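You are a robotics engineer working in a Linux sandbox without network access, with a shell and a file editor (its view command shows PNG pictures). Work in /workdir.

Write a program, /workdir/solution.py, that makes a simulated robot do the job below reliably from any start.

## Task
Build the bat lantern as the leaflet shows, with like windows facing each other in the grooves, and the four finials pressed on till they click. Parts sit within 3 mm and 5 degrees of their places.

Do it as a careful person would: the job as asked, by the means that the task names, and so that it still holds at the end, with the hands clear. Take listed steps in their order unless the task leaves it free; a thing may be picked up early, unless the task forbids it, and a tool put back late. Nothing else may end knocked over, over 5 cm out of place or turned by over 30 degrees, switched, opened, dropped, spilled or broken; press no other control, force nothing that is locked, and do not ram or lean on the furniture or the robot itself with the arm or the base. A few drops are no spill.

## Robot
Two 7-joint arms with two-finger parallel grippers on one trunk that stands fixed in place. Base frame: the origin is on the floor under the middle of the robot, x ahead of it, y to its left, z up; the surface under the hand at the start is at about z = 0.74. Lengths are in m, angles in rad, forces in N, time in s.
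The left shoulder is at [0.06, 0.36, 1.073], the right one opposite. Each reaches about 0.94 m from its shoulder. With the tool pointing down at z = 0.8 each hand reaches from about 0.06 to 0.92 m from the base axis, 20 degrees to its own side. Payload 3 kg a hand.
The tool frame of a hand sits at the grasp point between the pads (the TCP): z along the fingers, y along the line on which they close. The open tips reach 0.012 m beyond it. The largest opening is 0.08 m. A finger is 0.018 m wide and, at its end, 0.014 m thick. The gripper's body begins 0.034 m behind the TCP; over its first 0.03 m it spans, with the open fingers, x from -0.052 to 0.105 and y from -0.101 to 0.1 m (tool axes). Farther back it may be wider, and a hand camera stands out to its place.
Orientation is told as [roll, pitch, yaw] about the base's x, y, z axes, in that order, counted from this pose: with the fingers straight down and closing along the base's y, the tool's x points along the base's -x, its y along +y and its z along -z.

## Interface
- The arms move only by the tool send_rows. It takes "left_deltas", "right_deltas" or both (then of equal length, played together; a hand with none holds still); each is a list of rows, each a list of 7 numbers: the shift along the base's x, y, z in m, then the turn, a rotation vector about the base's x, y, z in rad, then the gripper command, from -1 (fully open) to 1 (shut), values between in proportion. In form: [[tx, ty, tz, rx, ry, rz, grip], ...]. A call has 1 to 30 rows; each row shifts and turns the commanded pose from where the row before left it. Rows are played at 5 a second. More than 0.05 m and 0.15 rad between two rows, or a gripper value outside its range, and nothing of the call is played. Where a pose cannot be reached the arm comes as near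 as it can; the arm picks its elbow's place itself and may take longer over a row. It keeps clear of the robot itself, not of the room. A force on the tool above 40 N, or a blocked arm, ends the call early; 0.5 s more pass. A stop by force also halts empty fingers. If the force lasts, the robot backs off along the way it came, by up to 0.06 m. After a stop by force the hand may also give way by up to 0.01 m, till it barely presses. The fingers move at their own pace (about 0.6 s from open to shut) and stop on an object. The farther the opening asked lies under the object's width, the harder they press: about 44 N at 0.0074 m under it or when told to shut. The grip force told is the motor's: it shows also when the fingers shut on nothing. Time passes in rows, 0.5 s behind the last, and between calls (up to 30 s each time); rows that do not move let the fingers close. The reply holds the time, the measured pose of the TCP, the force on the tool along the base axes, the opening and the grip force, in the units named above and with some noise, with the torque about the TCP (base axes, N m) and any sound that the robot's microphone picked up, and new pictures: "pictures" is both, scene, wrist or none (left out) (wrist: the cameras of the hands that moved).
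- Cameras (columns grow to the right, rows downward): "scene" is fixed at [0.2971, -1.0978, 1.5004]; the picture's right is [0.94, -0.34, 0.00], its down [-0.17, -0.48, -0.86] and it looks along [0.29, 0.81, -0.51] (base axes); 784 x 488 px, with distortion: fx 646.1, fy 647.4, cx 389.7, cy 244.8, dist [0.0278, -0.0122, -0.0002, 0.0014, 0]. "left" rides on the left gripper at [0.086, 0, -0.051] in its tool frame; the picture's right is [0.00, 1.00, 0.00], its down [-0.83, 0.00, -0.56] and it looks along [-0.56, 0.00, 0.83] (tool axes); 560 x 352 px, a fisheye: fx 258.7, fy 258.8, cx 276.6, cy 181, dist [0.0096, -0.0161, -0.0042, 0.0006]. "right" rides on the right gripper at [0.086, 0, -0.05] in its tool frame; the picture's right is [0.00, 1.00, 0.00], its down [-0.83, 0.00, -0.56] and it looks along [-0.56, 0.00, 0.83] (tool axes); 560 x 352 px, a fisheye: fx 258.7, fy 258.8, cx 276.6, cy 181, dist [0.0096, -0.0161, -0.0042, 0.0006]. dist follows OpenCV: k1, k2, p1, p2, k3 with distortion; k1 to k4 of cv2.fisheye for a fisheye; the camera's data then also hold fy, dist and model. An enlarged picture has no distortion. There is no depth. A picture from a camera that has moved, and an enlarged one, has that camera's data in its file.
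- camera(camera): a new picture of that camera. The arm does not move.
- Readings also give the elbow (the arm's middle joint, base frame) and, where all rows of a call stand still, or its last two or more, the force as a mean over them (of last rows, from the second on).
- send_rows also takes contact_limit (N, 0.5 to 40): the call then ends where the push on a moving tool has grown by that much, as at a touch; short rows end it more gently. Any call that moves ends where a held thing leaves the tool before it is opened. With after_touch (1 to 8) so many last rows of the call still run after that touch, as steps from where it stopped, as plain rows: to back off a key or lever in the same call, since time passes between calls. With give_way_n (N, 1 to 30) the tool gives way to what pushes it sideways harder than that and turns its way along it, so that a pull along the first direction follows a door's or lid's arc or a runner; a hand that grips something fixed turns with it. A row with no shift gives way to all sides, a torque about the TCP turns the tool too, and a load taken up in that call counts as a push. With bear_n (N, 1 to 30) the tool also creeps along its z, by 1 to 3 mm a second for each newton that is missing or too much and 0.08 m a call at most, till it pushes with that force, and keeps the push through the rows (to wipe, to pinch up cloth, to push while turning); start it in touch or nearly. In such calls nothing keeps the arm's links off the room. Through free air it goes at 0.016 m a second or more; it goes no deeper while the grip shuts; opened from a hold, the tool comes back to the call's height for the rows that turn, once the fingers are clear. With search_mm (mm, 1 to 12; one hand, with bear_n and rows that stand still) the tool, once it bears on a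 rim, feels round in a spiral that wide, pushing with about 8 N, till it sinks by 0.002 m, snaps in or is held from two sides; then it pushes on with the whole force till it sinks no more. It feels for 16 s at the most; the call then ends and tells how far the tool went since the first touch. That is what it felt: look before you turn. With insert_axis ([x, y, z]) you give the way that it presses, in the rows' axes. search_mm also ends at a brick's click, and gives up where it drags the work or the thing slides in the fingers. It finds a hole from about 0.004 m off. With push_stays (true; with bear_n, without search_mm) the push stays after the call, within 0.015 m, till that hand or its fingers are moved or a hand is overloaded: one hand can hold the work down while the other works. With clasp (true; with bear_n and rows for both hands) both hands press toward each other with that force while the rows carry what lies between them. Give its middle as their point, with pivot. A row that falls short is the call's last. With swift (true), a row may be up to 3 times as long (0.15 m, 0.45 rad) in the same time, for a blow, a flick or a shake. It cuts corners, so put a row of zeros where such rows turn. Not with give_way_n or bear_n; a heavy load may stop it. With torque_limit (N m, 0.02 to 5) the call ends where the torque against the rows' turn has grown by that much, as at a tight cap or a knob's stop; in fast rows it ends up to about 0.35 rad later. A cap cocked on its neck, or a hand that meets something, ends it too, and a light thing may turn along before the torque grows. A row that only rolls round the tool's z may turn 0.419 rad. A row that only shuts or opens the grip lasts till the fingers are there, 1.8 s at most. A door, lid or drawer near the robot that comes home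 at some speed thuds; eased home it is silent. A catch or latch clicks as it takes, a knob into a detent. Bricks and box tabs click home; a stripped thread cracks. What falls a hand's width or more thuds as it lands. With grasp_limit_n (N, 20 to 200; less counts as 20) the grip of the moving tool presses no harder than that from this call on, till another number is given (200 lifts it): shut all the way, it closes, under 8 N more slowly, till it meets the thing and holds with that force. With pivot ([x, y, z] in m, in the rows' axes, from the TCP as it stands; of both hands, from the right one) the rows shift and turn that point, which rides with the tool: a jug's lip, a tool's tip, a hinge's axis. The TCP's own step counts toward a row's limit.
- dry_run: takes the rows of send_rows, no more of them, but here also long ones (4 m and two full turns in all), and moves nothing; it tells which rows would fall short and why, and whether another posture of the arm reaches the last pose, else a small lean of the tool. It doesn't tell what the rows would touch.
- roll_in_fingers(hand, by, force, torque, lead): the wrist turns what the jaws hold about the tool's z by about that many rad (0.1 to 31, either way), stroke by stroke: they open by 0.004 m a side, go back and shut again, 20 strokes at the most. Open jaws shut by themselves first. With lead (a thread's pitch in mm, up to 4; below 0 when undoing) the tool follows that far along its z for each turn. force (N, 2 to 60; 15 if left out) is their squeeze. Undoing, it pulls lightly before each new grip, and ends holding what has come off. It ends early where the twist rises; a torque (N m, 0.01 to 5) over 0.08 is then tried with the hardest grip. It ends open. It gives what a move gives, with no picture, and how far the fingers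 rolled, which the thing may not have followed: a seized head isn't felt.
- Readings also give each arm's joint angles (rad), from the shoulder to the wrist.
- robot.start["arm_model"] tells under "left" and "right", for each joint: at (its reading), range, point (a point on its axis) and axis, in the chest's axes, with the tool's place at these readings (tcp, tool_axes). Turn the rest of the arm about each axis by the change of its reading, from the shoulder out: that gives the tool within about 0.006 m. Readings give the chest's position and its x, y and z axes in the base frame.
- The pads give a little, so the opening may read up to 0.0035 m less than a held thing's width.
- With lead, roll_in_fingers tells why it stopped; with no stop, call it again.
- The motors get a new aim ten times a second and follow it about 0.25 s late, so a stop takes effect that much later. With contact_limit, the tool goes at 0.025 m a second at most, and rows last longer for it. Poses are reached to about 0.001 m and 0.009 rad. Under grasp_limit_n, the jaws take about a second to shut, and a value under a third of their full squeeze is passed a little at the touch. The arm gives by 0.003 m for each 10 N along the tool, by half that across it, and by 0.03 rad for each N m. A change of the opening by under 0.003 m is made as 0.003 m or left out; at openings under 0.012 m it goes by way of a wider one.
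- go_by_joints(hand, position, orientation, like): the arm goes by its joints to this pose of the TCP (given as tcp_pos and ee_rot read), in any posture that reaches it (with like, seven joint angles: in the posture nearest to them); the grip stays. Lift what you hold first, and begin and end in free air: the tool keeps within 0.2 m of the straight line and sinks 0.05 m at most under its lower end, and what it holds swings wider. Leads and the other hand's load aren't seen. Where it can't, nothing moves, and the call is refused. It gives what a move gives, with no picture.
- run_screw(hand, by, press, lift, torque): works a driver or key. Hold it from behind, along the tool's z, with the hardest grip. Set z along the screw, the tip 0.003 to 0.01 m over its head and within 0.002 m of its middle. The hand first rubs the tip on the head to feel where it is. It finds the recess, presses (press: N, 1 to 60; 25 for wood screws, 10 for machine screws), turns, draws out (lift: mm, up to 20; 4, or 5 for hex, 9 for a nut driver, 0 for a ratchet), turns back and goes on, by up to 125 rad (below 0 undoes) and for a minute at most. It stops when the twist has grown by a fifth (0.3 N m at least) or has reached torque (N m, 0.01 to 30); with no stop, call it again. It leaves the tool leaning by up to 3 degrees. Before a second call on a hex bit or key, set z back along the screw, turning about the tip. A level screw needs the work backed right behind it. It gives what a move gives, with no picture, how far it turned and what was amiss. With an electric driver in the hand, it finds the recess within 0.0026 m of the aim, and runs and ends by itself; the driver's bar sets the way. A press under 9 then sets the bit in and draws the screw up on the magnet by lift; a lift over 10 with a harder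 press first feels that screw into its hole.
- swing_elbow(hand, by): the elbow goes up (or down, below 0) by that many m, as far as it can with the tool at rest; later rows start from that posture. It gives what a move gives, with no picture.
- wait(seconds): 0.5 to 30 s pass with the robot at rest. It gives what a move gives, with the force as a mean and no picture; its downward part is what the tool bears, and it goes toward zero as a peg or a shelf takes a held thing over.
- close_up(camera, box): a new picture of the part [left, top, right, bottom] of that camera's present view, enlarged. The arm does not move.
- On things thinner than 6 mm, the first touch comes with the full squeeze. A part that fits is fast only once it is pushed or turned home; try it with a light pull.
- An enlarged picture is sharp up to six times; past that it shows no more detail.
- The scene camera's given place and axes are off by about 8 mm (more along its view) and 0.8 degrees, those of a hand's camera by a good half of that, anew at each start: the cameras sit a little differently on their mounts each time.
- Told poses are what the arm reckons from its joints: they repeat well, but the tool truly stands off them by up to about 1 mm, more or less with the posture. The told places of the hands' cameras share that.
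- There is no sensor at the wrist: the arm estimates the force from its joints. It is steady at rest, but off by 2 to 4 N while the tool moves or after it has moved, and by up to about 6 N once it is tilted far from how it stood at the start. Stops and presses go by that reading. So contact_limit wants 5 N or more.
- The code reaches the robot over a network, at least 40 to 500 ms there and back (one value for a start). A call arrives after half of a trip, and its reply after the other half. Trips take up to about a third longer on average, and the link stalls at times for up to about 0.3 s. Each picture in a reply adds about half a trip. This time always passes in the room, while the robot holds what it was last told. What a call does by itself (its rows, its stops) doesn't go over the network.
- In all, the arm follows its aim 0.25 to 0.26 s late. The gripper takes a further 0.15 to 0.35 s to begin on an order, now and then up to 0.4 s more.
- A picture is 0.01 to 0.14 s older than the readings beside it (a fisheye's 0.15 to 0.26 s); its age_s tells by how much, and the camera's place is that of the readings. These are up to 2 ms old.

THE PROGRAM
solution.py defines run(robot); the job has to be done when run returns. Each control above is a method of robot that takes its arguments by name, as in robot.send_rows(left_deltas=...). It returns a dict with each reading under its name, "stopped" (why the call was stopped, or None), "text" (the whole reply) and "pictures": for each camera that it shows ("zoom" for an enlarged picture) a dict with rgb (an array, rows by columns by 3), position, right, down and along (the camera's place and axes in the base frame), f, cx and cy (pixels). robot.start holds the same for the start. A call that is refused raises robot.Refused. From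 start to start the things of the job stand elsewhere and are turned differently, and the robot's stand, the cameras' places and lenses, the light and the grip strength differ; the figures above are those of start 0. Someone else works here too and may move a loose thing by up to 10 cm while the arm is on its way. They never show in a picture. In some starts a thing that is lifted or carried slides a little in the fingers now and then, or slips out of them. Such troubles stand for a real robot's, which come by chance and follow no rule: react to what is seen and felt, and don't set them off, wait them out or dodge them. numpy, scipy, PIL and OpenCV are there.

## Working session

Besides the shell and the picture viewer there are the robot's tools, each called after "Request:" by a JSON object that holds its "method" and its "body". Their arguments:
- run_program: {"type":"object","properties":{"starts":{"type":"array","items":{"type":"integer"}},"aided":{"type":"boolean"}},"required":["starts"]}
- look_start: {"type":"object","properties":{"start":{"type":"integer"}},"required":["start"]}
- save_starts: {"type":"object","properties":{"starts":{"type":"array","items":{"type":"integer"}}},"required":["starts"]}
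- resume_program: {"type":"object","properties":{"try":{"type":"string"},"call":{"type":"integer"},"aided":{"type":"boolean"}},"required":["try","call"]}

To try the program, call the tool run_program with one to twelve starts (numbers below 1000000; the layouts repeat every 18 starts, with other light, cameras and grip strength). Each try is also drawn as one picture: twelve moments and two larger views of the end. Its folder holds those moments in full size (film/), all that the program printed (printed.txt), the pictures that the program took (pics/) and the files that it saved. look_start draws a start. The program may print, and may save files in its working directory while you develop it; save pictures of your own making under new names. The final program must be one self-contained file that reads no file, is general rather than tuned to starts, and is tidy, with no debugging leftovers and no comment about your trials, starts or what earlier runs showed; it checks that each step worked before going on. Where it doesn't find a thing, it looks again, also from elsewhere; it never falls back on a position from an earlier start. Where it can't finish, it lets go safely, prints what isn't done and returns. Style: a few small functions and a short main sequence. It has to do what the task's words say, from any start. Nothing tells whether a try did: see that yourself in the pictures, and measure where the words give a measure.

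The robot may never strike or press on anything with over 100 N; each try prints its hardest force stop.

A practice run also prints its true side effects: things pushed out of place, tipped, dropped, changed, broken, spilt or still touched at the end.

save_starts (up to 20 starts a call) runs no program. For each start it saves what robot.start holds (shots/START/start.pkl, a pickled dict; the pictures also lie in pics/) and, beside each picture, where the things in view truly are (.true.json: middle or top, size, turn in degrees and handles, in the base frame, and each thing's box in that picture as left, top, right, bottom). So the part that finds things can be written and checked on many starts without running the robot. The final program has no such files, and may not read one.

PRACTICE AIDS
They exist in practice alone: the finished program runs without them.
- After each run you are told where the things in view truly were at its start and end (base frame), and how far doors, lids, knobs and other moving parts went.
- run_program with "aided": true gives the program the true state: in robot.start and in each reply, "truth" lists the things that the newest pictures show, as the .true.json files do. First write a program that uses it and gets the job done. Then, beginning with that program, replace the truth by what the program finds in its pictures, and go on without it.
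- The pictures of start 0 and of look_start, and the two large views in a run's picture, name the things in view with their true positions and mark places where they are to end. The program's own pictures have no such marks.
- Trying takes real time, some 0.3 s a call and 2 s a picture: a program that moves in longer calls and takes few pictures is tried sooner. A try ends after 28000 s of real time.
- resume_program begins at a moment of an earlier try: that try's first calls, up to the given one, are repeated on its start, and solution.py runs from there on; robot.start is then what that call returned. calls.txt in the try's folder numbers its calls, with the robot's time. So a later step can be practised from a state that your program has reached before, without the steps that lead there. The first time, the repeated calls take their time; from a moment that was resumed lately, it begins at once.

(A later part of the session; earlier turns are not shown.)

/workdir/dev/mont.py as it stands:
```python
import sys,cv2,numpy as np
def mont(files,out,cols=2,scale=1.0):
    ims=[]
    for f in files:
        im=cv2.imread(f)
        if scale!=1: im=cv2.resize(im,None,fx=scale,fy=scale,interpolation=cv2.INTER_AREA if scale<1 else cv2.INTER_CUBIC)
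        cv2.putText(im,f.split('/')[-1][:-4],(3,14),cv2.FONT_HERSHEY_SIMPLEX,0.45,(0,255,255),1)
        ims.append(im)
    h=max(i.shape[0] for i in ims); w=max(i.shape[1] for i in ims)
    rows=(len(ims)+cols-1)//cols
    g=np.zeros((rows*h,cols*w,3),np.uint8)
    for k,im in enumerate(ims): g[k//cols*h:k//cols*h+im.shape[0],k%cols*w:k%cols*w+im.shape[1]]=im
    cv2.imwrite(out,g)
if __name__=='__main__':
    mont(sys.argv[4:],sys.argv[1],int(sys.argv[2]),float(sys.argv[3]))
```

```bash
cd /workdir; cut -c1-230 runs/011_start0/log.txt | head -150
```

```text
   5.9 search ['base']
  11.0    rest#1 base sh 0.99 n846 [657.5, -28.8, 741.4] rpy[0.4, 0.3, 0.5] TRUTH d[-2.5, 1.2, -4.6] yaw -90.0 tilt 0
  14.7    fit#2 OPEN_PADS sh 0.94 n161 moved [-0.49, -1.72, -2.46] [0.43, 0.36, 0.58] at [559.1, 168.6, 1027.7] rpy[179.6, -12.6, -179.2] 
  18.8    fit#3 BASE sh 1.00 n738 moved [0.92, 0.15, -0.2] [0.18, 0.06, -0.3] at [658.4, -28.6, 745.8] rpy[0.2, 0.1, 0.2] TRUTH d[-1.6, 1.4, -0.2] yaw -90.0 tilt 0
  23.7    fit#4 BASE sh 1.00 n738 moved [-0.03, 0.15, 0.29] [-0.04, 0.21, 0.06] at [658.6, -29.5, 746.2] rpy[-0.0, 0.2, -0.0] TRUTH d[-1.3, 0.6, 0.2] yaw -90.0 tilt 0
  28.4    fit#5 BASE sh 0.99 n738 moved [-0.7, -0.52, 0.1] [0.14, 0.04, 0.01] at [658.1, -29.8, 746.2] rpy[0.1, 0.0, 0.1] TRUTH d[-1.9, 0.2, 0.2] yaw -90.0 tilt 0
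  28.4   -> calibrate mount [2.6, 0.9, -1.8] rpy[-0.3, -0.5, 0.3] base [658.6, -29.6, 746.1] rpy[0.0, 0.0, 0.0]TRUTH d[-1.4, 0.4, 0.1] yaw -90.0 tilt 0
  34.6    fit#6 OPEN_PADS sh 0.90 n161 moved [3.83, 4.95, 4.87] [-0.11, 0.64, 0.18] at [383.0, -465.2, 1035.3] rpy[179.7, -0.5, -159.7] 
  39.9    fit#7 BASE sh 1.00 n738 moved [0.78, 0.79, -0.19] [0.14, 0.09, 0.2] at [659.4, -28.8, 745.9] rpy[0.1, 0.1, 0.2] TRUTH d[-0.6, 1.2, -0.1] yaw -90.0 tilt 0
  44.8    fit#8 BASE sh 0.99 n738 moved [-0.48, -1.33, 0.41] [0.09, 0.01, 0.01] at [659.2, -30.9, 746.5] rpy[0.1, 0.0, 0.0] TRUTH d[-0.8, -0.9, 0.5] yaw -90.0 tilt 0
  49.6    fit#9 BASE sh 0.99 n738 moved [-0.07, 0.84, -0.11] [-0.11, 0.01, 0.01] at [659.5, -29.7, 746.2] rpy[-0.1, 0.0, -0.1] TRUTH d[-0.4, 0.3, 0.2] yaw -90.0 tilt 0
  49.6   -> calibrate mount [-2.3, -7.9, 1.5] rpy[-0.5, -0.5, 0.2] base [659.6, -30.2, 746.3] rpy[0.0, 0.0, -0.1]TRUTH d[-0.4, -0.2, 0.3] yaw -90.0 tilt 0
  68.3    fit#10 BOARD sh 0.70 n1637 moved [-0.89, -0.83, -0.64] [0.01, 0.03, 0.02] at [658.7, -31.0, 745.7] rpy[0.0, 0.0, -0.1] 
  68.3    fit#11 BOARD sh 0.71 n1637 moved [-0.93, -0.87, -0.64] [0.01, 0.03, 0.04] at [658.7, -31.0, 745.7] rpy[0.0, 0.0, -0.0] 
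  68.3    fit#12 BOARD sh 0.70 n1637 moved [-0.89, -0.84, -0.64] [0.01, 0.03, 0.02] at [658.7, -31.0, 745.7] rpy[0.0, 0.0, -0.1] 
  68.3    fit#13 BOARD sh 0.70 n1637 moved [-0.89, -0.85, -0.64] [0.01, 0.03, 0.02] at [658.7, -31.0, 745.7] rpy[0.0, 0.0, -0.1] 
  68.3 search ['candle', 'finial', 'finial', 'finial', 'finial', 'roof']
  77.3    rest#14 candle sh 0.70 n128 [1058.5, -543.0, 754.0] rpy[-36.4, 87.5, 93.6] TRUTH d[515.5, -561.5, -20.0] yaw -52.0 tilt 0
  77.3    rest#15 candle sh 0.91 n222 [522.3, 41.4, 747.1] rpy[-0.1, -0.1, 9.1] TRUTH d[-1.8, 0.5, 1.6] yaw -52.0 tilt 0
  77.3    rest#16 finial sh 0.95 n146 [782.6, 56.8, 753.0] rpy[-51.7, 87.4, -168.8] TRUTH d[-2.4, 0.1, 0.3] yaw -26.0 tilt 90
  77.3    rest#17 finial sh 0.93 n162 [615.0, 191.7, 752.1] rpy[63.6, 86.7, -41.2] TRUTH d[-1.8, 0.0, -0.7] yaw -15.0 tilt 90
  77.3    rest#18 finial sh 0.90 n235 [735.6, 229.3, 753.6] rpy[-87.5, 86.9, 9.9] TRUTH d[-1.8, 0.2, 0.6] yaw 7.0 tilt 90
  77.3    rest#19 finial sh 0.98 n91 [765.0, -456.7, 744.2] rpy[5.7, 76.0, -99.2] TRUTH d[-17.8, -514.0, -6.1] yaw -26.0 tilt 90
  77.3    rest#20 roof sh 0.80 n272 [734.9, -402.9, 741.8] rpy[-7.4, 1.5, 55.8] TRUTH d[-2.5, 0.5, -2.9] yaw -38.0 tilt 7
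  77.3   -> plan finial w23 left -177/12>-60/14 aside cost 26.9 goal [458.0, 129.0, 747.0]
  77.3   -> plan finial w15 right -119/43>90/-29 aside cost 16.2 goal [469.0, -154.0, 742.0]
  77.3   -> plan finial w15 left -102/43>-90/-29 aside cost 13.3 goal [469.0, 132.0, 742.0]
  77.3   -> plan finial w15 left -84/-30>0/44 aside cost 13.3 goal [472.0, 129.0, 742.0]
  77.3   -> plan finial w15 right 76/-31>59/29 aside cost 11.5 goal [470.0, -228.0, 742.0]
  77.3 advance =========== finial #11 try 1
  77.3   -> plan finial w15 right -119/43>90/-29 aside cost 16.2 goal [469.0, -154.0, 742.0]
 100.9    fit#21 FINIAL sh 0.18 n232 moved [0.44, -0.46, -0.17] [0.9, -0.46, -0.06] at [783.0, 56.4, 752.9] rpy[-73.9, 87.9, 168.9] TRUTH d[20.0, -84.4, -0.0] yaw -10.0 tilt 90
 100.9 search ['finial']
 121.7    rest#22 finial sh 0.89 n254 [819.6, 128.7, 751.0] rpy[0.6, 88.6, 71.8] TRUTH d[2.1, 1.1, -1.7] yaw -20.0 tilt 90
 121.7   -> plan NONE finial
 121.7 PRINT no way to grasp the finial
 127.0   -> plan NONE finial
 127.0   -> plan NONE finial
 127.0   -> plan finial w15 left -102/43>-90/-29 aside cost 13.3 goal [469.0, 132.0, 742.0]
 127.0   -> plan finial w15 left -84/-30>0/44 aside cost 13.3 goal [472.0, 129.0, 742.0]
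 127.0   -> plan finial w15 right 76/-31>59/29 aside cost 11.5 goal [470.0, -228.0, 742.0]
 127.0 advance =========== candle #1 try 1
 127.0   -> plan candle w30 right 39/0>29/0 seat cost 2.0 goal [660.0, -30.0, 756.0]
 133.1    fit#23 CANDLE sh 0.89 n225 moved [1.15, -0.59, -0.43] [0.26, -0.06, -5.34] at [523.4, 40.8, 746.7] rpy[0.1, -0.2, 3.8] TRUTH d[-0.6, -0.2, 1.2] yaw -52.0 tilt 0
 135.6   -> settle [0.46, 0.63, 0.04]
 137.8       play r {'contact_limit': 8} err [0.76, 0.23, 0.24] [0.03, -0.06, 0.16] z 780.4 F [0.0, 0.5, 0.9] w 0.0401 
 142.3   -> pick w 0.0288
 144.7    fit#24 BASE sh 0.99 n623 moved [-0.21, 0.0, -0.13] [-0.0, -0.06, -0.02] at [659.4, -30.2, 746.2] rpy[-0.0, -0.1, -0.1] TRUTH d[-0.6, -0.2, 0.2] yaw -90.0 tilt 0
 144.7    fit#25 CANDLE sh 0.84 n190 moved [0.93, 0.19, -0.34] [-0.8, 0.93, -0.35] at [659.6, -30.5, 787.1] rpy[-0.2, 1.1, 29.4] TRUTH d[0.0, -0.1, 0.6] yaw -57.0 tilt 0
 144.7    fit#26 CANDLE sh 0.85 n191 moved [0.92, 0.19, -0.53] [-1.47, 2.01, -0.66] at [659.6, -30.5, 786.9] rpy[-0.2, 2.4, 29.1] TRUTH d[0.6, 0.2, 0.4] yaw -57.0 tilt 0
 144.7   -> aim goal [659.4, -30.2, 756.2] rpy[0.0, 0.0, 29.9] hold [-0.1, -0.3, 34.1] rpy[179.8, -1.2, -179.6]
 148.6   -> settle [-0.18, -0.21, 0.33]
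 152.6       play r {'contact_limit': 7} err [0.4, 0.3, 4.23] [0.0, 0.0, 0.0] z 790.5 F [-0.6, 0.5, 1.2] w 0.0288 stopped in row 14 (right hand): the force on the tool changed by as much as was asked; the comm
 152.6   -> push_in True off [0.22, 0.09, 0.23] [0.05, 0.03, -0.04]
 156.3    fit#27 CANDLE sh 0.89 n170 moved [-1.44, -0.61, 0.79] [-0.31, 0.36, 0.14] at [657.9, -30.8, 757.0] rpy[-0.3, 0.4, 0.0] TRUTH d[-0.9, -0.6, 1.5] yaw -56.0 tilt 0
 156.3   -> plan NONE finial
 156.3   -> plan NONE finial
 156.3   -> plan finial w15 left -102/43>-90/-29 aside cost 13.3 goal [469.0, 132.0, 742.0]
 156.3   -> plan finial w15 left -84/-30>0/44 aside cost 13.3 goal [472.0, 129.0, 742.0]
 156.3   -> plan finial w15 right 76/-31>59/29 aside cost 11.5 goal [470.0, -228.0, 742.0]
 156.3 advance =========== post #2 try 1
 156.3   -> plan post w18 left 0/0>0/0 seat cost 2.4 goal [699.0, -70.0, 753.0]
 167.8    fit#28 POST sh 0.92 n470 moved [-0.79, 1.17, 0.75] [-0.01, 0.17, -0.0] at [648.0, 135.1, 746.5] rpy[-0.0, 0.2, -0.1] TRUTH d[-1.8, 0.1, 0.5] yaw -90.0 tilt 0
 171.9   -> settle [0.05, 0.76, -0.18]
 173.8       play l {'contact_limit': 8} err [0.05, 0.16, 0.12] [0.17, -0.43, 0.05] z 839.1 F [-0.6, 0.8, 0.0] w 0.0281 
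 178.5   -> pick w 0.0178
 181.8    fit#29 BASE sh 0.98 n550 moved [-1.3, -0.01, -0.3] [0.01, 0.03, 0.11] at [658.1, -30.2, 745.9] rpy[0.0, -0.0, -0.0] TRUTH d[-1.9, -0.2, -0.1] yaw -90.0 tilt 0
 181.8    fit#30 POST sh 0.93 n480 moved [-1.21, -0.66, 0.26] [-0.36, 0.91, 0.02] at [698.6, -71.1, 787.4] rpy[-0.5, 0.8, -0.0] TRUTH d[-1.6, -0.6, 0.4] yaw -90.0 tilt 1
 181.8    fit#31 POST sh 0.89 n472 moved [5.47, -0.85, 0.35] [-0.46, -2.6, -0.03] at [705.3, -71.3, 787.5] rpy[-0.6, -2.7, -0.1] TRUTH d[1.5, -0.7, 0.4] yaw -90.0 tilt 1
 181.8   -> aim goal [698.1, -70.2, 752.4] rpy[0.0, 0.0, -0.0] hold [1.2, -0.7, 92.3] rpy[179.6, -0.9, 180.0]
 190.4   -> settle [0.11, -0.26, -0.87]
 194.3       play l {'contact_limit': 7} err [-0.4, 0.0, 4.83] [0.0, 0.11, 0.0] z 845.5 F [0.9, -0.9, 2.1] w 0.0178 stopped in row 15 (left hand): the force on the tool changed by as much as was asked; the comma
 194.3   -> push_in True off [-0.47, -0.26, 0.83] [0.22, 0.05, -0.08]
 197.8    fit#32 POST sh 0.95 n470 moved [0.35, 0.35, 0.79] [0.01, 0.22, 0.02] at [698.4, -69.8, 753.2] rpy[0.0, 0.2, 0.0] TRUTH d[-1.3, 0.2, 0.2] yaw -90.0 tilt 0
 197.8   -> plan NONE finial
 197.8   -> plan NONE finial
 197.8   -> plan finial w15 left -102/43>-90/-29 aside cost 13.3 goal [469.0, 132.0, 742.0]
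 197.8   -> plan finial w15 left -84/-30>0/44 aside cost 13.3 goal [472.0, 129.0, 742.0]
 197.8   -> plan finial w15 right 76/-31>59/29 aside cost 11.5 goal [470.0, -228.0, 742.0]
 197.8 advance =========== post #3 try 1
 197.8   -> plan post w18 left 0/0>-90/0 seat cost 2.5 goal [698.0, 10.0, 752.0]
 203.8    fit#33 POST sh 0.95 n470 moved [-0.55, 1.13, 0.79] [-0.03, 0.25, 0.03] at [723.3, 135.0, 746.5] rpy[-0.0, 0.3, -0.0] TRUTH d[-1.4, 0.0, 0.5] yaw -90.0 tilt 0
 206.3   -> settle [0.38, 0.04, 0.43]
 208.4       play l {'contact_limit': 8} err [0.08, -0.56, -0.17] [0.19, 0.01, 0.02] z 838.8 F [0.3, -0.4, 1.1] w 0.0276 
 213.0   -> pick w 0.0178
 217.2    fit#34 BASE sh 0.98 n621 moved [0.42, 0.75, 0.42] [-0.01, 0.09, -0.56] at [658.5, -29.4, 746.3] rpy[-0.0, 0.1, -0.6] TRUTH d[-1.5, 0.6, 0.3] yaw -90.0 tilt 0
 217.2    fit#35 POST sh 0.88 n485 moved [-0.3, -0.15, -0.06] [0.35, 0.16, 0.04] at [696.8, 9.8, 786.6] rpy[-0.4, 0.5, -90.1] TRUTH d[-0.9, -0.8, 0.6] yaw 180.0 tilt 0
 217.2    fit#36 POST sh 0.88 n485 moved [-0.3, -0.18, -0.16] [0.45, 0.16, 0.04] at [696.8, 9.7, 786.5] rpy[-0.4, 0.6, -90.1] TRUTH d[-0.9, -0.9, 0.5] yaw 180.0 tilt 0
 217.2   -> aim goal [698.9, 10.2, 752.8] rpy[0.0, 0.0, -90.6] hold [-0.1, -0.3, 92.6] rpy[179.8, -0.3, 180.0]
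 219.7   -> settle [0.25, 0.29, 0.49]
 223.8       play l {'contact_limit': 7} err [-0.1, 0.1, 4.29] [0.0, 0.06, -0.0] z 845.7 F [-0.3, -1.1, 2.5] w 0.0178 stopped in row 16 (left hand): the force on the tool changed by as much as was asked; the comma
 223.8   -> push_in True off [0.05, 0.39, 0.29] [-0.05, 0.05, 0.53]
 227.4    fit#37 POST sh 0.92 n470 moved [0.21, 0.23, 0.12] [0.27, 0.25, 0.64] at [699.1, 10.4, 752.9] rpy[0.3, 0.2, 0.1] TRUTH d[-0.6, 0.1, -0.1] yaw 180.0 tilt 0
 227.4   -> plan NONE finial
 227.4   -> plan NONE finial
 227.4   -> plan finial w15 left -102/43>-90/-29 aside cost 13.3 goal [469.0, 132.0, 742.0]
 227.4   -> plan finial w15 left -84/-30>0/44 aside cost 13.3 goal [472.0, 129.0, 742.0]
 227.4   -> plan finial w15 right 76/-31>59/29 aside cost 11.5 goal [470.0, -228.0, 742.0]
 227.4 advance =========== post #4 try 1
 227.4   -> plan post w18 left 0/0>0/0 seat cost 2.0 goal [618.0, -69.0, 753.0]
 236.2    fit#38 POST sh 0.90 n470 moved [-0.49, 0.91, 0.61] [0.0, 0.21, -0.07] at [648.4, 204.9, 746.3] rpy[0.0, 0.2, -0.1] TRUTH d[-1.4, -0.1, 0.3] yaw -90.0 tilt 0
 238.7   -> settle [0.22, -0.25, 0.06]
 240.9       play l {'contact_limit': 8} err [0.22, 0.45, 0.76] [-0.13, -0.07, 0.24] z 839.6 F [-0.3, -0.1, 1.4] w 0.0276 
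 245.4   -> pick w 0.0178
 248.4    fit#39 BASE sh 0.98 n494 moved [-0.17, -0.42, -0.38] [0.01, 0.01, 0.55] at [658.4, -29.8, 745.9] rpy[0.0, 0.1, -0.0] TRUTH d[-1.6, 0.2, -0.1] yaw -90.0 tilt 0
 248.4    fit#40 POST sh 0.94 n485 moved [-0.57, -0.44, -0.09] [-0.28, 0.55, 0.13] at [617.9, -69.8, 787.2] rpy[-0.3, 0.4, -0.4] TRUTH d[-0.7, -0.5, 0.2] yaw -91.0 tilt 0
 248.4    fit#41 POST sh 0.94 n485 moved [-0.57, -0.44, -0.14] [-0.28, 0.62, 0.16] at [617.9, -69.8, 787.1] rpy[-0.3, 0.5, -0.3] TRUTH d[-0.6, -0.5, 0.1] yaw -91.0 tilt 0
 248.4   -> aim goal [618.4, -69.8, 752.4] rpy[0.0, 0.0, -0.0] hold [0.8, -0.4, 92.1] rpy[179.7, -0.6, 179.9]
 250.8   -> settle [-0.0, 0.14, 0.1]
 254.8       play l {'contact_limit': 7} err [0.3, -0.1, 4.4] [0.0, 0.0, 0.0] z 844.9 F [-1.4, 0.7, 1.8] w 0.0178 stopped in row 15 (left hand): the force on the tool changed by as much as was asked; the comma
 254.8   -> push_in True off [0.3, 0.04, 0.4] [0.11, 0.21, 0.03]
 258.4    fit#42 POST sh 0.95 n470 moved [0.16, 0.39, 0.55] [0.03, 0.2, -0.06] at [618.5, -69.5, 753.0] rpy[0.0, 0.2, -0.1] TRUTH d[-1.3, 0.5, -0.0] yaw -90.0 tilt 0
 258.4   -> plan NONE finial
 258.4   -> plan NONE finial
 258.4   -> plan finial w15 left -102/43>-90/-29 aside cost 13.3 goal [469.0, 132.0, 742.0]
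 258.4   -> plan finial w15 left -84/-30>0/44 aside cost 13.3 goal [472.0, 129.0, 742.0]
 258.4   -> plan finial w15 right 76/-31>59/29 aside cost 11.5 goal [470.0, -228.0, 742.0]
 258.4 advance =========== post #5 try 1
 258.4   -> plan post w18 left 0/0>0/0 seat cost 2.3 goal [618.0, 10.0, 752.0]
 264.7    fit#43 POST sh 0.89 n471 moved [-0.13, 0.94, 0.84] [-0.06, -0.16, 0.16] at [723.8, 204.8, 746.5] rpy[-0.1, -0.1, 0.1] TRUTH d[-1.4, -0.1, 0.5] yaw -90.0 tilt 0
 267.2   -> settle [0.56, -0.32, -0.14]
 269.1       play l {'contact_limit': 8} err [0.76, -0.12, -0.64] [0.16, 0.02, 0.18] z 838.4 F [-0.4, -0.5, 0.5] w 0.0276 
 273.8   -> pick w 0.0178
 276.5    fit#44 BASE sh 0.98 n444 moved [0.04, 0.04, 0.0] [-0.03, -0.06, 0.01] at [658.4, -29.8, 745.9] rpy[-0.0, 0.0, 0.0] TRUTH d[-1.6, 0.2, -0.1] yaw -90.0 tilt 0
 276.5    fit#45 POST sh 0.95 n485 moved [-0.3, -0.33, -0.21] [-0.22, 0.73, -0.09] at [618.2, 10.1, 787.0] rpy[-0.0, 0.6, -0.2] TRUTH d[-1.2, 0.2, -0.0] yaw -90.0 tilt 0
 276.5    fit#46 POST sh 0.95 n485 moved [-0.27, -0.34, -0.32] [-0.22, 0.87, -0.11] at [618.2, 10.1, 786.9] rpy[-0.0, 0.7, -0.2] TRUTH d[-1.1, 0.2, -0.1] yaw -90.0 tilt 0
 276.5   -> aim goal [618.4, 10.2, 752.4] rpy[0.0, 0.0, 0.0] hold [1.1, -0.3, 92.1] rpy[179.8, -0.7, -179.9]
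 286.7   -> settle [0.25, -0.54, 0.29]
 290.7       play l {'contact_limit': 7} err [-0.1, 0.3, 4.69] [0.11, 0.11, -0.06] z 845.2 F [-0.5, -0.1, 2.8] w 0.0178 stopped in row 15 (left hand): the force on the tool changed by as much as was asked; the comma
 290.7   -> push_in True off [-0.04, -0.06, 0.69] [0.01, 0.05, 0.07]
 294.4    fit#47 POST sh 0.93 n470 moved [0.01, -0.05, 0.7] [0.05, 0.19, 0.18] at [618.4, 10.1, 753.1] rpy[0.0, 0.2, 0.2] TRUTH d[-1.4, 0.1, 0.1] yaw -90.0 tilt 0
 294.4   -> plan NONE finial
 294.4   -> plan NONE finial
 294.4   -> plan finial w15 left -102/43>-90/-29 aside cost 13.3 goal [469.0, 132.0, 742.0]
 294.4   -> plan finial w15 left -84/-30>0/44 aside cost 13.3 goal [472.0, 129.0, 742.0]
 294.4   -> plan finial w15 right 76/-31>59/29 aside cost 11.5 goal [470.0, -228.0, 742.0]
 294.4 advance =========== bat window #6 try 1
 294.4   -> plan bat window w3 right 89/0>90/0 seat cost 2.4 goal [699.0, -30.0, 762.0]
 306.0    fit#48 BAT sh 0.95 n195 moved [1.18, -0.27, 0.23] [-0.42, -0.0, -0.1] at [699.7, -181.3, 745.9] rpy[0.0, 0.4, 89.8] TRUTH d[-0.3, -1.0, -0.1] yaw -90.0 tilt 0
 310.1   -> settle [0.44, -0.14, -0.27]
 312.0       play r {'contact_limit': 8} err [0.14, 0.06, 0.53] [-0.16, 0.38, -0.47] z 828.9 F [0.5, -1.1, 1.7] w 0.0127 
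 316.4   -> pick w 0.0024
 319.4    fit#49 BASE sh 0.97 n470 moved [1.09, -1.39, 0.18] [-0.0, 0.0, -0.11] at [659.5, -31.2, 746.1] rpy[-0.0, 0.0, -0.1] TRUTH d[-0.5, -1.2, 0.1] yaw -90.0 tilt 0
 319.4    fit#50 POST sh 0.94 n475 moved [-0.1, -0.45, -0.11] [0.03, -0.4, -0.11] at [699.6, -71.4, 753.3] rpy[0.0, -0.1, -0.2] TRUTH d[-0.5, -1.4, 0.3] yaw -90.0 tilt 0
 319.4    fit#51 POST sh 0.86 n333 moved [-0.07, 0.18, 0.05] [-0.39, -0.31, -0.67] at [699.7, 9.1, 752.8] rpy[-0.1, -0.1, -0.1] TRUTH d[-0.4, -0.7, -0.2] yaw 180.0 tilt 0
 319.4    fit#52 BAT sh 0.89 n243 moved [-0.48, 1.29, 0.24] [0.42, 0.49, -0.33] at [698.2, -29.4, 878.7] rpy[0.1, -0.6, 90.0] TRUTH d[-0.7, -1.9, -0.3] yaw -90.0 tilt 1
 319.4    fit#53 BAT sh 0.83 n229 moved [-0.59, 8.02, -1.92] [7.15, 0.43, -0.82] at [698.1, -22.6, 876.6] rpy[0.1, -7.4, 89.5] TRUTH d[-0.9, -0.4, -2.8] yaw -90.0 tilt 1
 319.4   -> aim goal [699.5, -31.0, 762.6] rpy[0.0, 0.0, 89.9] hold [-1.3, 0.5, 82.9] rpy[-179.5, 0.4, -179.7]
 329.7   -> settle [-0.48, -0.89, -0.09]
 335.9       play r {'contact_limit': 7} err [-0.03, 0.33, -0.66] [-0.04, -0.03, -0.31] z 923.8 F [-0.5, -0.4, -0.2] w 0.0024 
```

View /workdir/runs/011_start0/film.png

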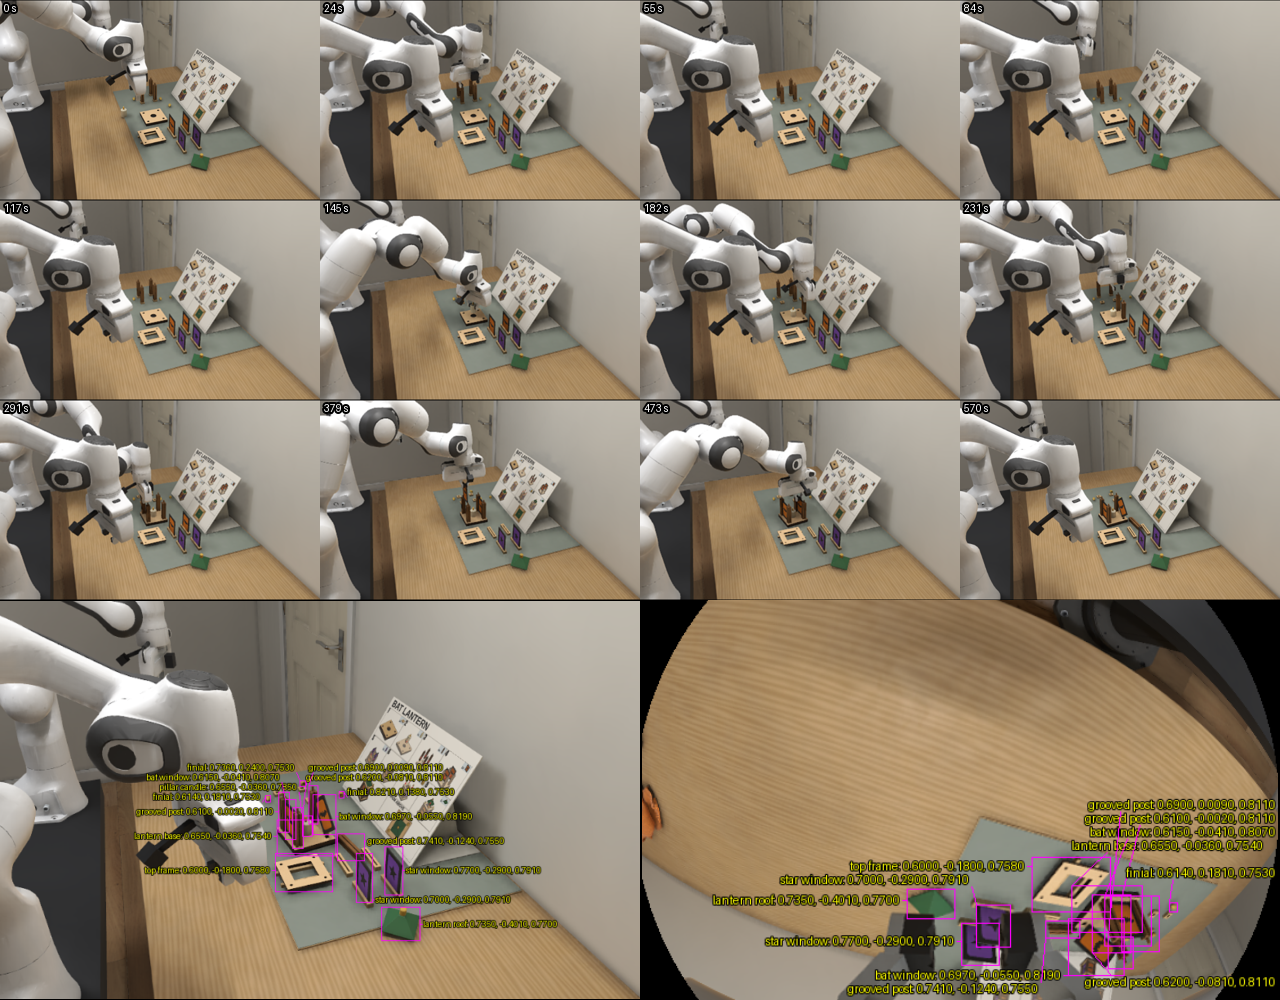

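```bash
cd /workdir; tail -n +151 runs/011_start0/log.txt | grep -v "plan.*finial" | cut -c1-200
```

```text
 340.8       play r {'contact_limit': 10} err [0.17, 0.23, -0.76] [-0.1, -0.03, 0.15] z 849.7 F [0.1, -0.9, 0.9] w 0.0024 
 343.6       play r {'contact_limit': 8} err [0.77, 0.53, 2.54] [-0.21, -0.04, 0.15] z 845.0 F [-1.4, -1.2, 4.9] w 0.0024 
 343.6   -> slide_in True off [0.81, 0.22, -0.46] [-0.21, -0.04, 0.15]
 347.3    fit#54 BAT sh 0.94 n59 moved [-0.96, 0.91, 1.49] [-0.87, -2.46, 5.26] at [698.5, -30.1, 764.0] rpy[-2.4, 1.0, 95.2] TRUTH d[-3.5, 0.5, 2.0] yaw -90.0 tilt 0
 347.3 PRINT the bat window is not home
 352.1 advance =========== bat window #7 try 1
 352.1   -> plan bat window w3 right 89/0>89/0 seat cost 2.4 goal [620.0, -31.0, 763.0]
 356.9    fit#55 BAT sh 0.93 n195 moved [0.91, 0.87, 0.32] [0.7, -0.05, -0.06] at [769.5, -180.3, 745.9] rpy[-0.0, -0.7, 89.9] TRUTH d[-0.6, -0.8, -0.1] yaw -90.0 tilt 0
 360.9   -> settle [-0.03, -0.6, -0.12]
 362.9       play r {'contact_limit': 8} err [-0.63, 0.6, 0.08] [0.09, -0.21, 0.12] z 828.5 F [0.0, 0.7, 1.4] w 0.0134 
 367.2   -> pick w 0.0024
 370.6    fit#56 BASE sh 0.94 n406 moved [0.4, -0.27, 0.04] [-0.01, 0.0, 0.0] at [659.9, -31.5, 746.2] rpy[-0.0, 0.0, -0.1] TRUTH d[-0.1, -1.5, 0.2] yaw -90.0 tilt 0
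 370.6    fit#57 POST sh 0.95 n475 moved [0.04, -0.15, -0.06] [-0.01, -0.26, 0.07] at [620.0, -71.2, 753.1] rpy[-0.0, -0.1, -0.1] TRUTH d[-0.1, -1.1, 0.1] yaw -90.0 tilt 0
 370.6    fit#58 POST sh 0.97 n333 moved [0.23, -0.37, -0.11] [-0.32, -0.33, -0.18] at [620.2, 8.2, 753.2] rpy[-0.3, -0.1, -0.1] TRUTH d[0.1, -1.5, 0.2] yaw -90.0 tilt 0
 370.6    fit#59 BAT sh 0.91 n244 moved [-0.01, 0.53, -0.16] [0.31, 0.16, -0.13] at [619.0, -31.2, 878.5] rpy[0.3, -0.5, 89.6] TRUTH d[-0.7, -1.7, -0.5] yaw -90.0 tilt 1
 370.6    fit#60 BAT sh 0.95 n244 moved [-0.01, 0.96, -0.41] [1.55, 0.16, -0.16] at [619.0, -30.8, 878.3] rpy[0.3, -1.8, 89.6] TRUTH d[-0.7, -2.2, -0.8] yaw -90.0 tilt 1
 370.6   -> aim goal [619.9, -31.2, 762.7] rpy[0.0, 0.0, 89.9] hold [0.1, 0.0, 82.9] rpy[-179.8, 0.3, -179.9]
 380.8   -> settle [0.07, 0.2, -0.26]
 386.7       play r {'contact_limit': 7} err [0.33, 0.28, -0.53] [0.03, -0.12, 0.15] z 924.1 F [-0.3, 0.5, 0.8] w 0.0024 
 391.6       play r {'contact_limit': 10} err [0.23, 0.18, -0.93] [0.14, 0.28, 0.15] z 849.7 F [0.1, -0.6, 0.1] w 0.0024 
 394.6       play r {'contact_limit': 8} err [0.63, 0.18, 2.37] [0.2, 0.11, -0.25] z 845.0 F [-1.6, -0.6, 5.7] w 0.0024 
 394.6   -> slide_in True off [0.48, 0.47, -0.63] [0.2, 0.11, -0.25]
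 398.4       play r {} err [-0.5, -0.6, -1.9] [-0.0, -0.06, 0.0] z 893.0 F [-0.6, 0.1, 1.1] w 0.0125 
 398.4    fit#61 BAT sh 0.96 n48 moved [-0.06, -0.0, 0.0] [0.01, -0.16, 0.17] at [619.8, -31.2, 762.7] rpy[-0.2, -0.0, 90.1] TRUTH d[-0.3, -0.2, 0.7] yaw -90.0 tilt 0
 398.4 advance =========== bat window #6 try 2
 398.4   -> plan bat window w3 right 95/2>89/0 seat cost 2.8 goal [700.0, -31.0, 763.0]
 403.5    fit#62 BAT sh 0.58 n134 moved [-2.74, 3.33, -0.02] [-5.88, 1.39, 0.88] at [695.8, -26.8, 764.0] rpy[-0.4, 6.7, 96.2] TRUTH d[-5.2, 9.4, 1.7] yaw -90.0 tilt 0
 403.5   -> plan bat window w3 right 96/6>89/0 seat cost 2.8 goal [700.0, -31.0, 763.0]
 407.2    fit#63 BAT sh 0.59 n135 moved [-0.67, 1.66, 0.02] [0.56, 1.87, 1.38] at [695.1, -25.1, 764.0] rpy[1.3, 5.9, 97.8] TRUTH d[-4.5, 10.6, 1.8] yaw -90.0 tilt 0
 409.6       play r {} err [3.75, 3.12, 10.41] [0.01, -0.83, 0.23] z 864.5 F [-0.4, -1.5, 16.6] w 0.0125 
 411.2       play r {} err [2.65, 2.12, 10.11] [0.74, -0.68, 0.22] z 864.2 F [0.8, -0.6, 32.5] w 0.0125 
 412.5       play r {} err [2.25, 1.92, 8.11] [0.48, -0.48, -0.03] z 862.2 F [-0.4, -0.4, 1.1] w 0.0125 stopped in row 3 (right hand): the force on the tool passed its limit at 44 N (the readings are
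 414.0   -> settle [0.05, -0.28, 1.31]
 416.1       play r {'contact_limit': 8} err [-0.05, 0.42, 0.01] [-0.12, -0.28, -0.06] z 846.1 F [-0.4, 0.7, 0.8] w 0.0125 
 420.5   -> pick w 0.0024
 423.1    fit#64 BASE sh 0.53 n453 moved [-2.0, -3.53, -0.21] [-0.01, -0.02, 3.79] at [657.9, -35.0, 745.9] rpy[-0.0, 0.0, 3.7] TRUTH d[1.9, 0.0, -0.1] yaw -82.0 tilt 0
 423.1    fit#65 POST sh 0.94 n476 moved [0.16, 0.55, -0.08] [-0.11, -0.08, 3.56] at [700.2, -71.1, 753.3] rpy[-0.1, -0.2, 3.4] TRUTH d[-1.0, -1.0, 0.3] yaw -85.0 tilt 0
 423.1    fit#66 POST sh 0.64 n323 moved [-1.69, 0.79, 0.12] [-0.66, -0.47, -0.34] at [698.4, 9.7, 753.0] rpy[-0.8, -0.6, -0.5] TRUTH d[7.8, 0.5, -0.1] yaw -170.0 tilt 0
 423.1    fit#67 BAT sh 0.67 n245 moved [0.0, -3.01, -0.97] [-1.41, -0.08, -0.48] at [698.6, -34.7, 877.8] rpy[0.1, 1.3, 89.5] TRUTH d[-1.3, 6.3, 1.8] yaw -90.0 tilt 6
 423.1    fit#68 BAT sh 0.93 n245 moved [0.21, -5.18, -2.64] [4.54, -0.03, -0.14] at [698.8, -36.9, 876.1] rpy[0.1, -4.6, 89.9] TRUTH d[-1.1, -0.5, 0.0] yaw -90.0 tilt 6
 423.1   -> aim goal [698.3, -29.9, 762.6] rpy[0.0, 0.0, 91.7] hold [5.6, -0.2, 85.4] rpy[180.0, 4.5, -179.9]
 433.6   -> settle [-0.49, -0.57, -0.24]
 436.9       play r {'contact_limit': 7} err [0.91, 7.39, 12.58] [-3.99, -0.28, -0.07] z 938.9 F [1.5, 0.1, 2.7] w 0.0024 stopped in row 12 (right hand): the force on the tool changed by as much as wa
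 436.9   -> slide_in False off [1.31, 1.53, 92.65] [-3.99, -0.28, -0.07]
 441.1    fit#69 BASE sh 0.50 n331 moved [-1.63, -2.19, -0.01] [0.0, 0.0, 0.62] at [658.2, -33.7, 746.1] rpy[-0.0, 0.0, 0.5] TRUTH d[2.2, 1.4, 0.1] yaw -82.0 tilt 0
 441.1    fit#70 POST sh 0.94 n415 moved [0.07, 0.19, -0.07] [0.11, 0.1, 1.35] at [700.3, -70.9, 753.2] rpy[-0.0, -0.1, 4.7] TRUTH d[-0.8, -0.9, 0.2] yaw -85.0 tilt 0
 441.1    fit#71 POST sh 0.56 n280 moved [0.12, -0.12, -0.0] [0.63, -1.47, 1.19] at [698.5, 9.6, 752.9] rpy[-0.2, -2.1, 0.7] TRUTH d[6.4, -0.3, -0.1] yaw -171.0 tilt 0
 441.1    fit#72 BAT sh 0.92 n245 moved [-0.09, 0.3, -0.02] [0.31, 0.05, -0.0] at [697.1, -30.6, 879.0] rpy[0.5, -0.3, 91.7] TRUTH d[-0.5, -0.9, 0.0] yaw -88.0 tilt 2
 441.1    fit#73 BAT sh 0.92 n244 moved [-0.23, 2.57, -0.71] [2.43, 0.14, -0.07] at [697.0, -28.3, 878.3] rpy[0.5, -2.5, 91.6] TRUTH d[-0.6, -0.3, -0.7] yaw -88.0 tilt 2
 441.1   -> aim goal [697.2, -30.5, 762.5] rpy[0.0, 0.0, 93.9] hold [5.3, -0.1, 85.4] rpy[-180.0, 4.8, -179.9]
 446.6   -> settle [0.15, 0.11, 0.25]
 449.9       play r {'contact_limit': 7} err [-0.2, 7.05, 12.72] [-3.46, -0.11, -0.39] z 938.9 F [0.2, 0.6, 0.7] w 0.0024 stopped in row 12 (right hand): the force on the tool changed by as much as wa
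 449.9   -> slide_in False off [-0.64, 1.92, 92.63] [-3.46, -0.11, -0.39]
 454.0    fit#74 BASE sh 0.56 n338 moved [-2.69, -3.04, -0.26] [-0.01, 0.0, 4.11] at [657.2, -34.5, 745.9] rpy[-0.1, 0.0, 4.0] TRUTH d[1.2, 0.5, -0.1] yaw -82.0 tilt 0
 454.0    fit#75 POST sh 0.94 n429 moved [-0.19, -0.11, -0.07] [0.01, 0.03, -3.0] at [700.1, -71.0, 752.9] rpy[-0.0, -0.1, 5.8] TRUTH d[-1.0, -1.0, -0.1] yaw -85.0 tilt 0
 454.0    fit#76 POST sh 0.99 n218 moved [-2.32, -0.69, 0.01] [-0.15, 1.59, 1.95] at [690.5, 8.5, 752.7] rpy[-0.2, -0.5, 6.8] TRUTH d[-0.0, -1.4, -0.3] yaw -171.0 tilt 0
 454.0    fit#77 BAT sh 0.87 n245 moved [0.04, 0.19, -0.08] [0.3, -0.02, -0.03] at [696.6, -32.2, 878.8] rpy[-0.2, -0.4, 93.9] TRUTH d[-0.5, -0.6, -0.2] yaw -86.0 tilt 2
 454.0    fit#78 BAT sh 0.78 n230 moved [-1.18, 9.07, -2.37] [7.68, 0.71, -0.75] at [695.4, -23.3, 876.5] rpy[0.1, -7.8, 93.2] TRUTH d[-1.2, 2.5, -2.9] yaw -86.0 tilt 2
 454.0   -> aim goal [694.9, -31.2, 762.3] rpy[0.0, 0.0, 97.6] hold [5.1, -0.2, 85.4] rpy[180.0, 5.1, -179.8]
 462.6   -> settle [0.22, -0.14, -0.05]
 468.5       play r {'contact_limit': 7} err [-0.09, 0.19, 0.07] [0.08, -0.25, -0.3] z 926.0 F [-0.8, -0.3, -0.4] w 0.0024 
 473.5       play r {'contact_limit': 10} err [0.0, -0.35, -0.03] [0.08, -0.19, 0.26] z 851.9 F [0.7, 1.0, 1.6] w 0.0024 
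 476.2       play r {'contact_limit': 8} err [0.9, 0.15, 2.97] [-0.04, -0.15, -0.26] z 846.9 F [-0.7, 0.4, 5.7] w 0.0024 
 476.2   -> slide_in True off [1.07, 0.08, -0.02] [-0.04, -0.15, -0.26]
 480.1       play r {} err [-0.9, 0.0, -2.9] [0.0, 0.0, 0.11] z 894.0 F [0.5, -1.0, 0.9] w 0.0125 
 480.1    fit#79 BAT sh 0.95 n71 moved [0.02, 0.57, 0.27] [-1.9, -0.32, -0.16] at [694.9, -30.6, 762.6] rpy[-0.1, 1.9, 97.5] TRUTH d[-0.4, 1.9, 0.5] yaw -83.0 tilt 0
 480.1 PRINT the bat window is not home
 484.9 advance =========== bat window #6 try 3
 484.9   -> plan bat window w3 right 97/1>97/0 seat cost 2.7 goal [695.0, -31.0, 762.0]
 489.4    fit#80 BAT sh 0.89 n57 moved [-1.86, 2.96, 0.15] [-2.89, 0.47, 0.09] at [693.0, -27.6, 762.7] rpy[0.8, 4.7, 97.6] TRUTH d[-1.9, 7.1, 0.6] yaw -83.0 tilt 0
 489.4   -> plan bat window w3 right 97/4>97/0 seat cost 2.8 goal [695.0, -31.0, 762.0]
 493.1    fit#81 BAT sh 0.84 n128 moved [-0.14, 1.94, 1.78] [-0.83, 0.02, -0.02] at [692.9, -25.7, 764.5] rpy[0.9, 5.6, 97.6] TRUTH d[-2.0, 9.7, 2.3] yaw -83.0 tilt 0
 498.6   -> settle [0.48, -0.1, 0.11]
 500.8       play r {'contact_limit': 8} err [-0.42, -0.1, 0.61] [0.18, -0.08, -0.07] z 847.2 F [0.2, -0.5, 1.0] w 0.0134 
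 505.4   -> pick w 0.0022
 508.0    fit#82 BASE sh 0.94 n429 moved [-2.95, -2.28, 0.13] [0.01, -0.01, 3.58] at [654.2, -36.8, 746.0] rpy[-0.0, 0.0, 7.6] TRUTH d[0.2, -0.8, 0.0] yaw -82.0 tilt 0
 508.0    fit#83 POST sh 0.95 n475 moved [0.02, -0.63, -0.05] [-0.01, -0.06, -1.51] at [699.4, -71.2, 752.9] rpy[-0.0, -0.2, 7.9] TRUTH d[-0.8, -1.2, -0.1] yaw -82.0 tilt 0
 508.0    fit#84 POST sh 0.81 n329 moved [2.73, -0.36, 0.09] [0.12, 0.44, 1.77] at [687.5, 7.8, 752.9] rpy[0.0, -0.1, 12.1] TRUTH d[-1.5, -2.2, -0.1] yaw -174.0 tilt 0
 508.0    fit#85 BAT sh 0.65 n243 moved [-0.84, 0.95, -0.73] [0.94, 0.77, -0.55] at [693.2, -32.2, 877.1] rpy[1.0, -0.9, 96.8] TRUTH d[-2.0, 8.2, 2.1] yaw -83.0 tilt 5
 508.0    fit#86 BAT sh 0.92 n225 moved [-0.73, 2.71, -5.3] [7.8, 1.17, -0.53] at [693.3, -30.4, 872.6] rpy[0.5, -7.8, 96.9] TRUTH d[-1.6, 4.6, -2.9] yaw -83.0 tilt 5
 508.0   -> aim goal [693.6, -31.7, 762.4] rpy[0.0, 0.0, 98.0] hold [-2.9, 0.3, 88.6] rpy[-179.8, 7.9, -179.5]
 510.7       play r {} err [0.52, 2.2, 2.68] [-0.43, -0.42, 0.08] z 947.8 F [-0.3, -1.4, 4.8] w 0.0022 
 518.4   -> settle [0.23, -0.52, -0.36]
 524.1       play r {'contact_limit': 7} err [-0.13, 0.08, -1.28] [0.1, 0.03, -0.11] z 928.3 F [1.0, 0.2, 7.4] w 0.0024 
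 527.2       play r {'contact_limit': 10} err [-0.23, 0.48, 41.62] [0.23, -0.07, -0.09] z 897.2 F [-0.1, 1.4, 1.9] w 0.0024 stopped in row 11 (right hand): the force on the tool changed by as much as 
 530.0       play r {'contact_limit': 8} err [-0.13, -0.42, 45.92] [0.21, 0.05, -0.11] z 893.5 F [0.5, -1.3, 1.0] w 0.0024 stopped in row 10 (right hand): the force on the tool changed by as much as w
 533.2       play r {'contact_limit': 10} err [-0.03, -0.92, 0.32] [0.33, 0.41, -0.15] z 855.9 F [0.0, 1.2, 0.6] w 0.0024 
 536.1       play r {'contact_limit': 8} err [-0.43, 0.28, 0.52] [0.25, 0.17, 0.22] z 848.1 F [0.3, 0.5, 1.1] w 0.0024 
 536.1   -> slide_in True off [-0.65, 0.67, -2.52] [0.25, 0.17, 0.22]
 539.8    fit#87 BAT sh 0.77 n71 moved [0.28, 0.07, 0.04] [0.74, -2.21, 5.41] at [693.8, -31.6, 762.5] rpy[-2.3, -0.3, 103.4] TRUTH d[-4.9, 22.7, -11.6] yaw -81.0 tilt 40
 539.8 PRINT the bat window is not home
 544.6 advance =========== bat window #6 try 4
 544.6   -> plan bat window w3 right 103/-2>98/0 seat cost 2.8 goal [694.0, -32.0, 762.0]
 549.1    fit#88 BAT sh 0.75 n51 moved [2.56, 0.45, -0.01] [-0.34, 1.8, -3.51] at [696.4, -31.1, 762.5] rpy[-0.5, -0.3, 99.9] TRUTH d[-0.9, 23.5, -11.5] yaw -81.0 tilt 40
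 549.1   -> plan bat window w3 right 99/0>98/0 seat cost 2.6 goal [694.0, -32.0, 762.0]
 552.9    fit#89 BAT sh 0.73 n48 moved [-2.74, -0.59, 0.01] [0.44, -1.89, 2.23] at [693.7, -31.7, 762.5] rpy[-2.4, -0.4, 102.2] TRUTH d[-5.1, 22.5, -11.6] yaw -81.0 tilt 40
 552.9   -> plan bat window w3 right 102/-2>98/0 seat cost 2.8 goal [694.0, -32.0, 762.0]
 556.9    fit#90 BAT sh 0.67 n116 moved [1.57, -2.98, -0.29] [1.45, 0.03, 1.02] at [695.2, -34.7, 762.2] rpy[-2.7, -1.8, 103.2] TRUTH d[-3.5, 18.4, -11.9] yaw -81.0 tilt 40
 556.9   -> plan bat window w3 right 103/-3>98/0 seat cost 2.8 goal [694.0, -32.0, 762.0]
 560.8    fit#91 BAT sh 0.62 n97 moved [2.76, 0.74, -0.03] [0.61, 2.18, -2.26] at [698.0, -34.0, 762.1] rpy[-0.7, -2.9, 100.8] TRUTH d[0.9, 18.7, -11.9] yaw -81.0 tilt 40
 560.8 PRINT the bat window is not where it was seen
 569.8 PRINT Not done: bat window, star window, star window, top frame, finial, finial, finial, finial, roof
 569.8 END real 351 s cpu 33
```

```bash
cd /workdir/runs/011_start0; python3 ../../dev/mont.py ../../pics/m.png 4 0.8 f014.jpg f019.jpg f022.jpg f010.jpg f048.jpg f052.jpg f054.jpg f055.jpg f059.jpg f060.jpg f061.jpg f065.jpg
```

```text
(no output)
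```

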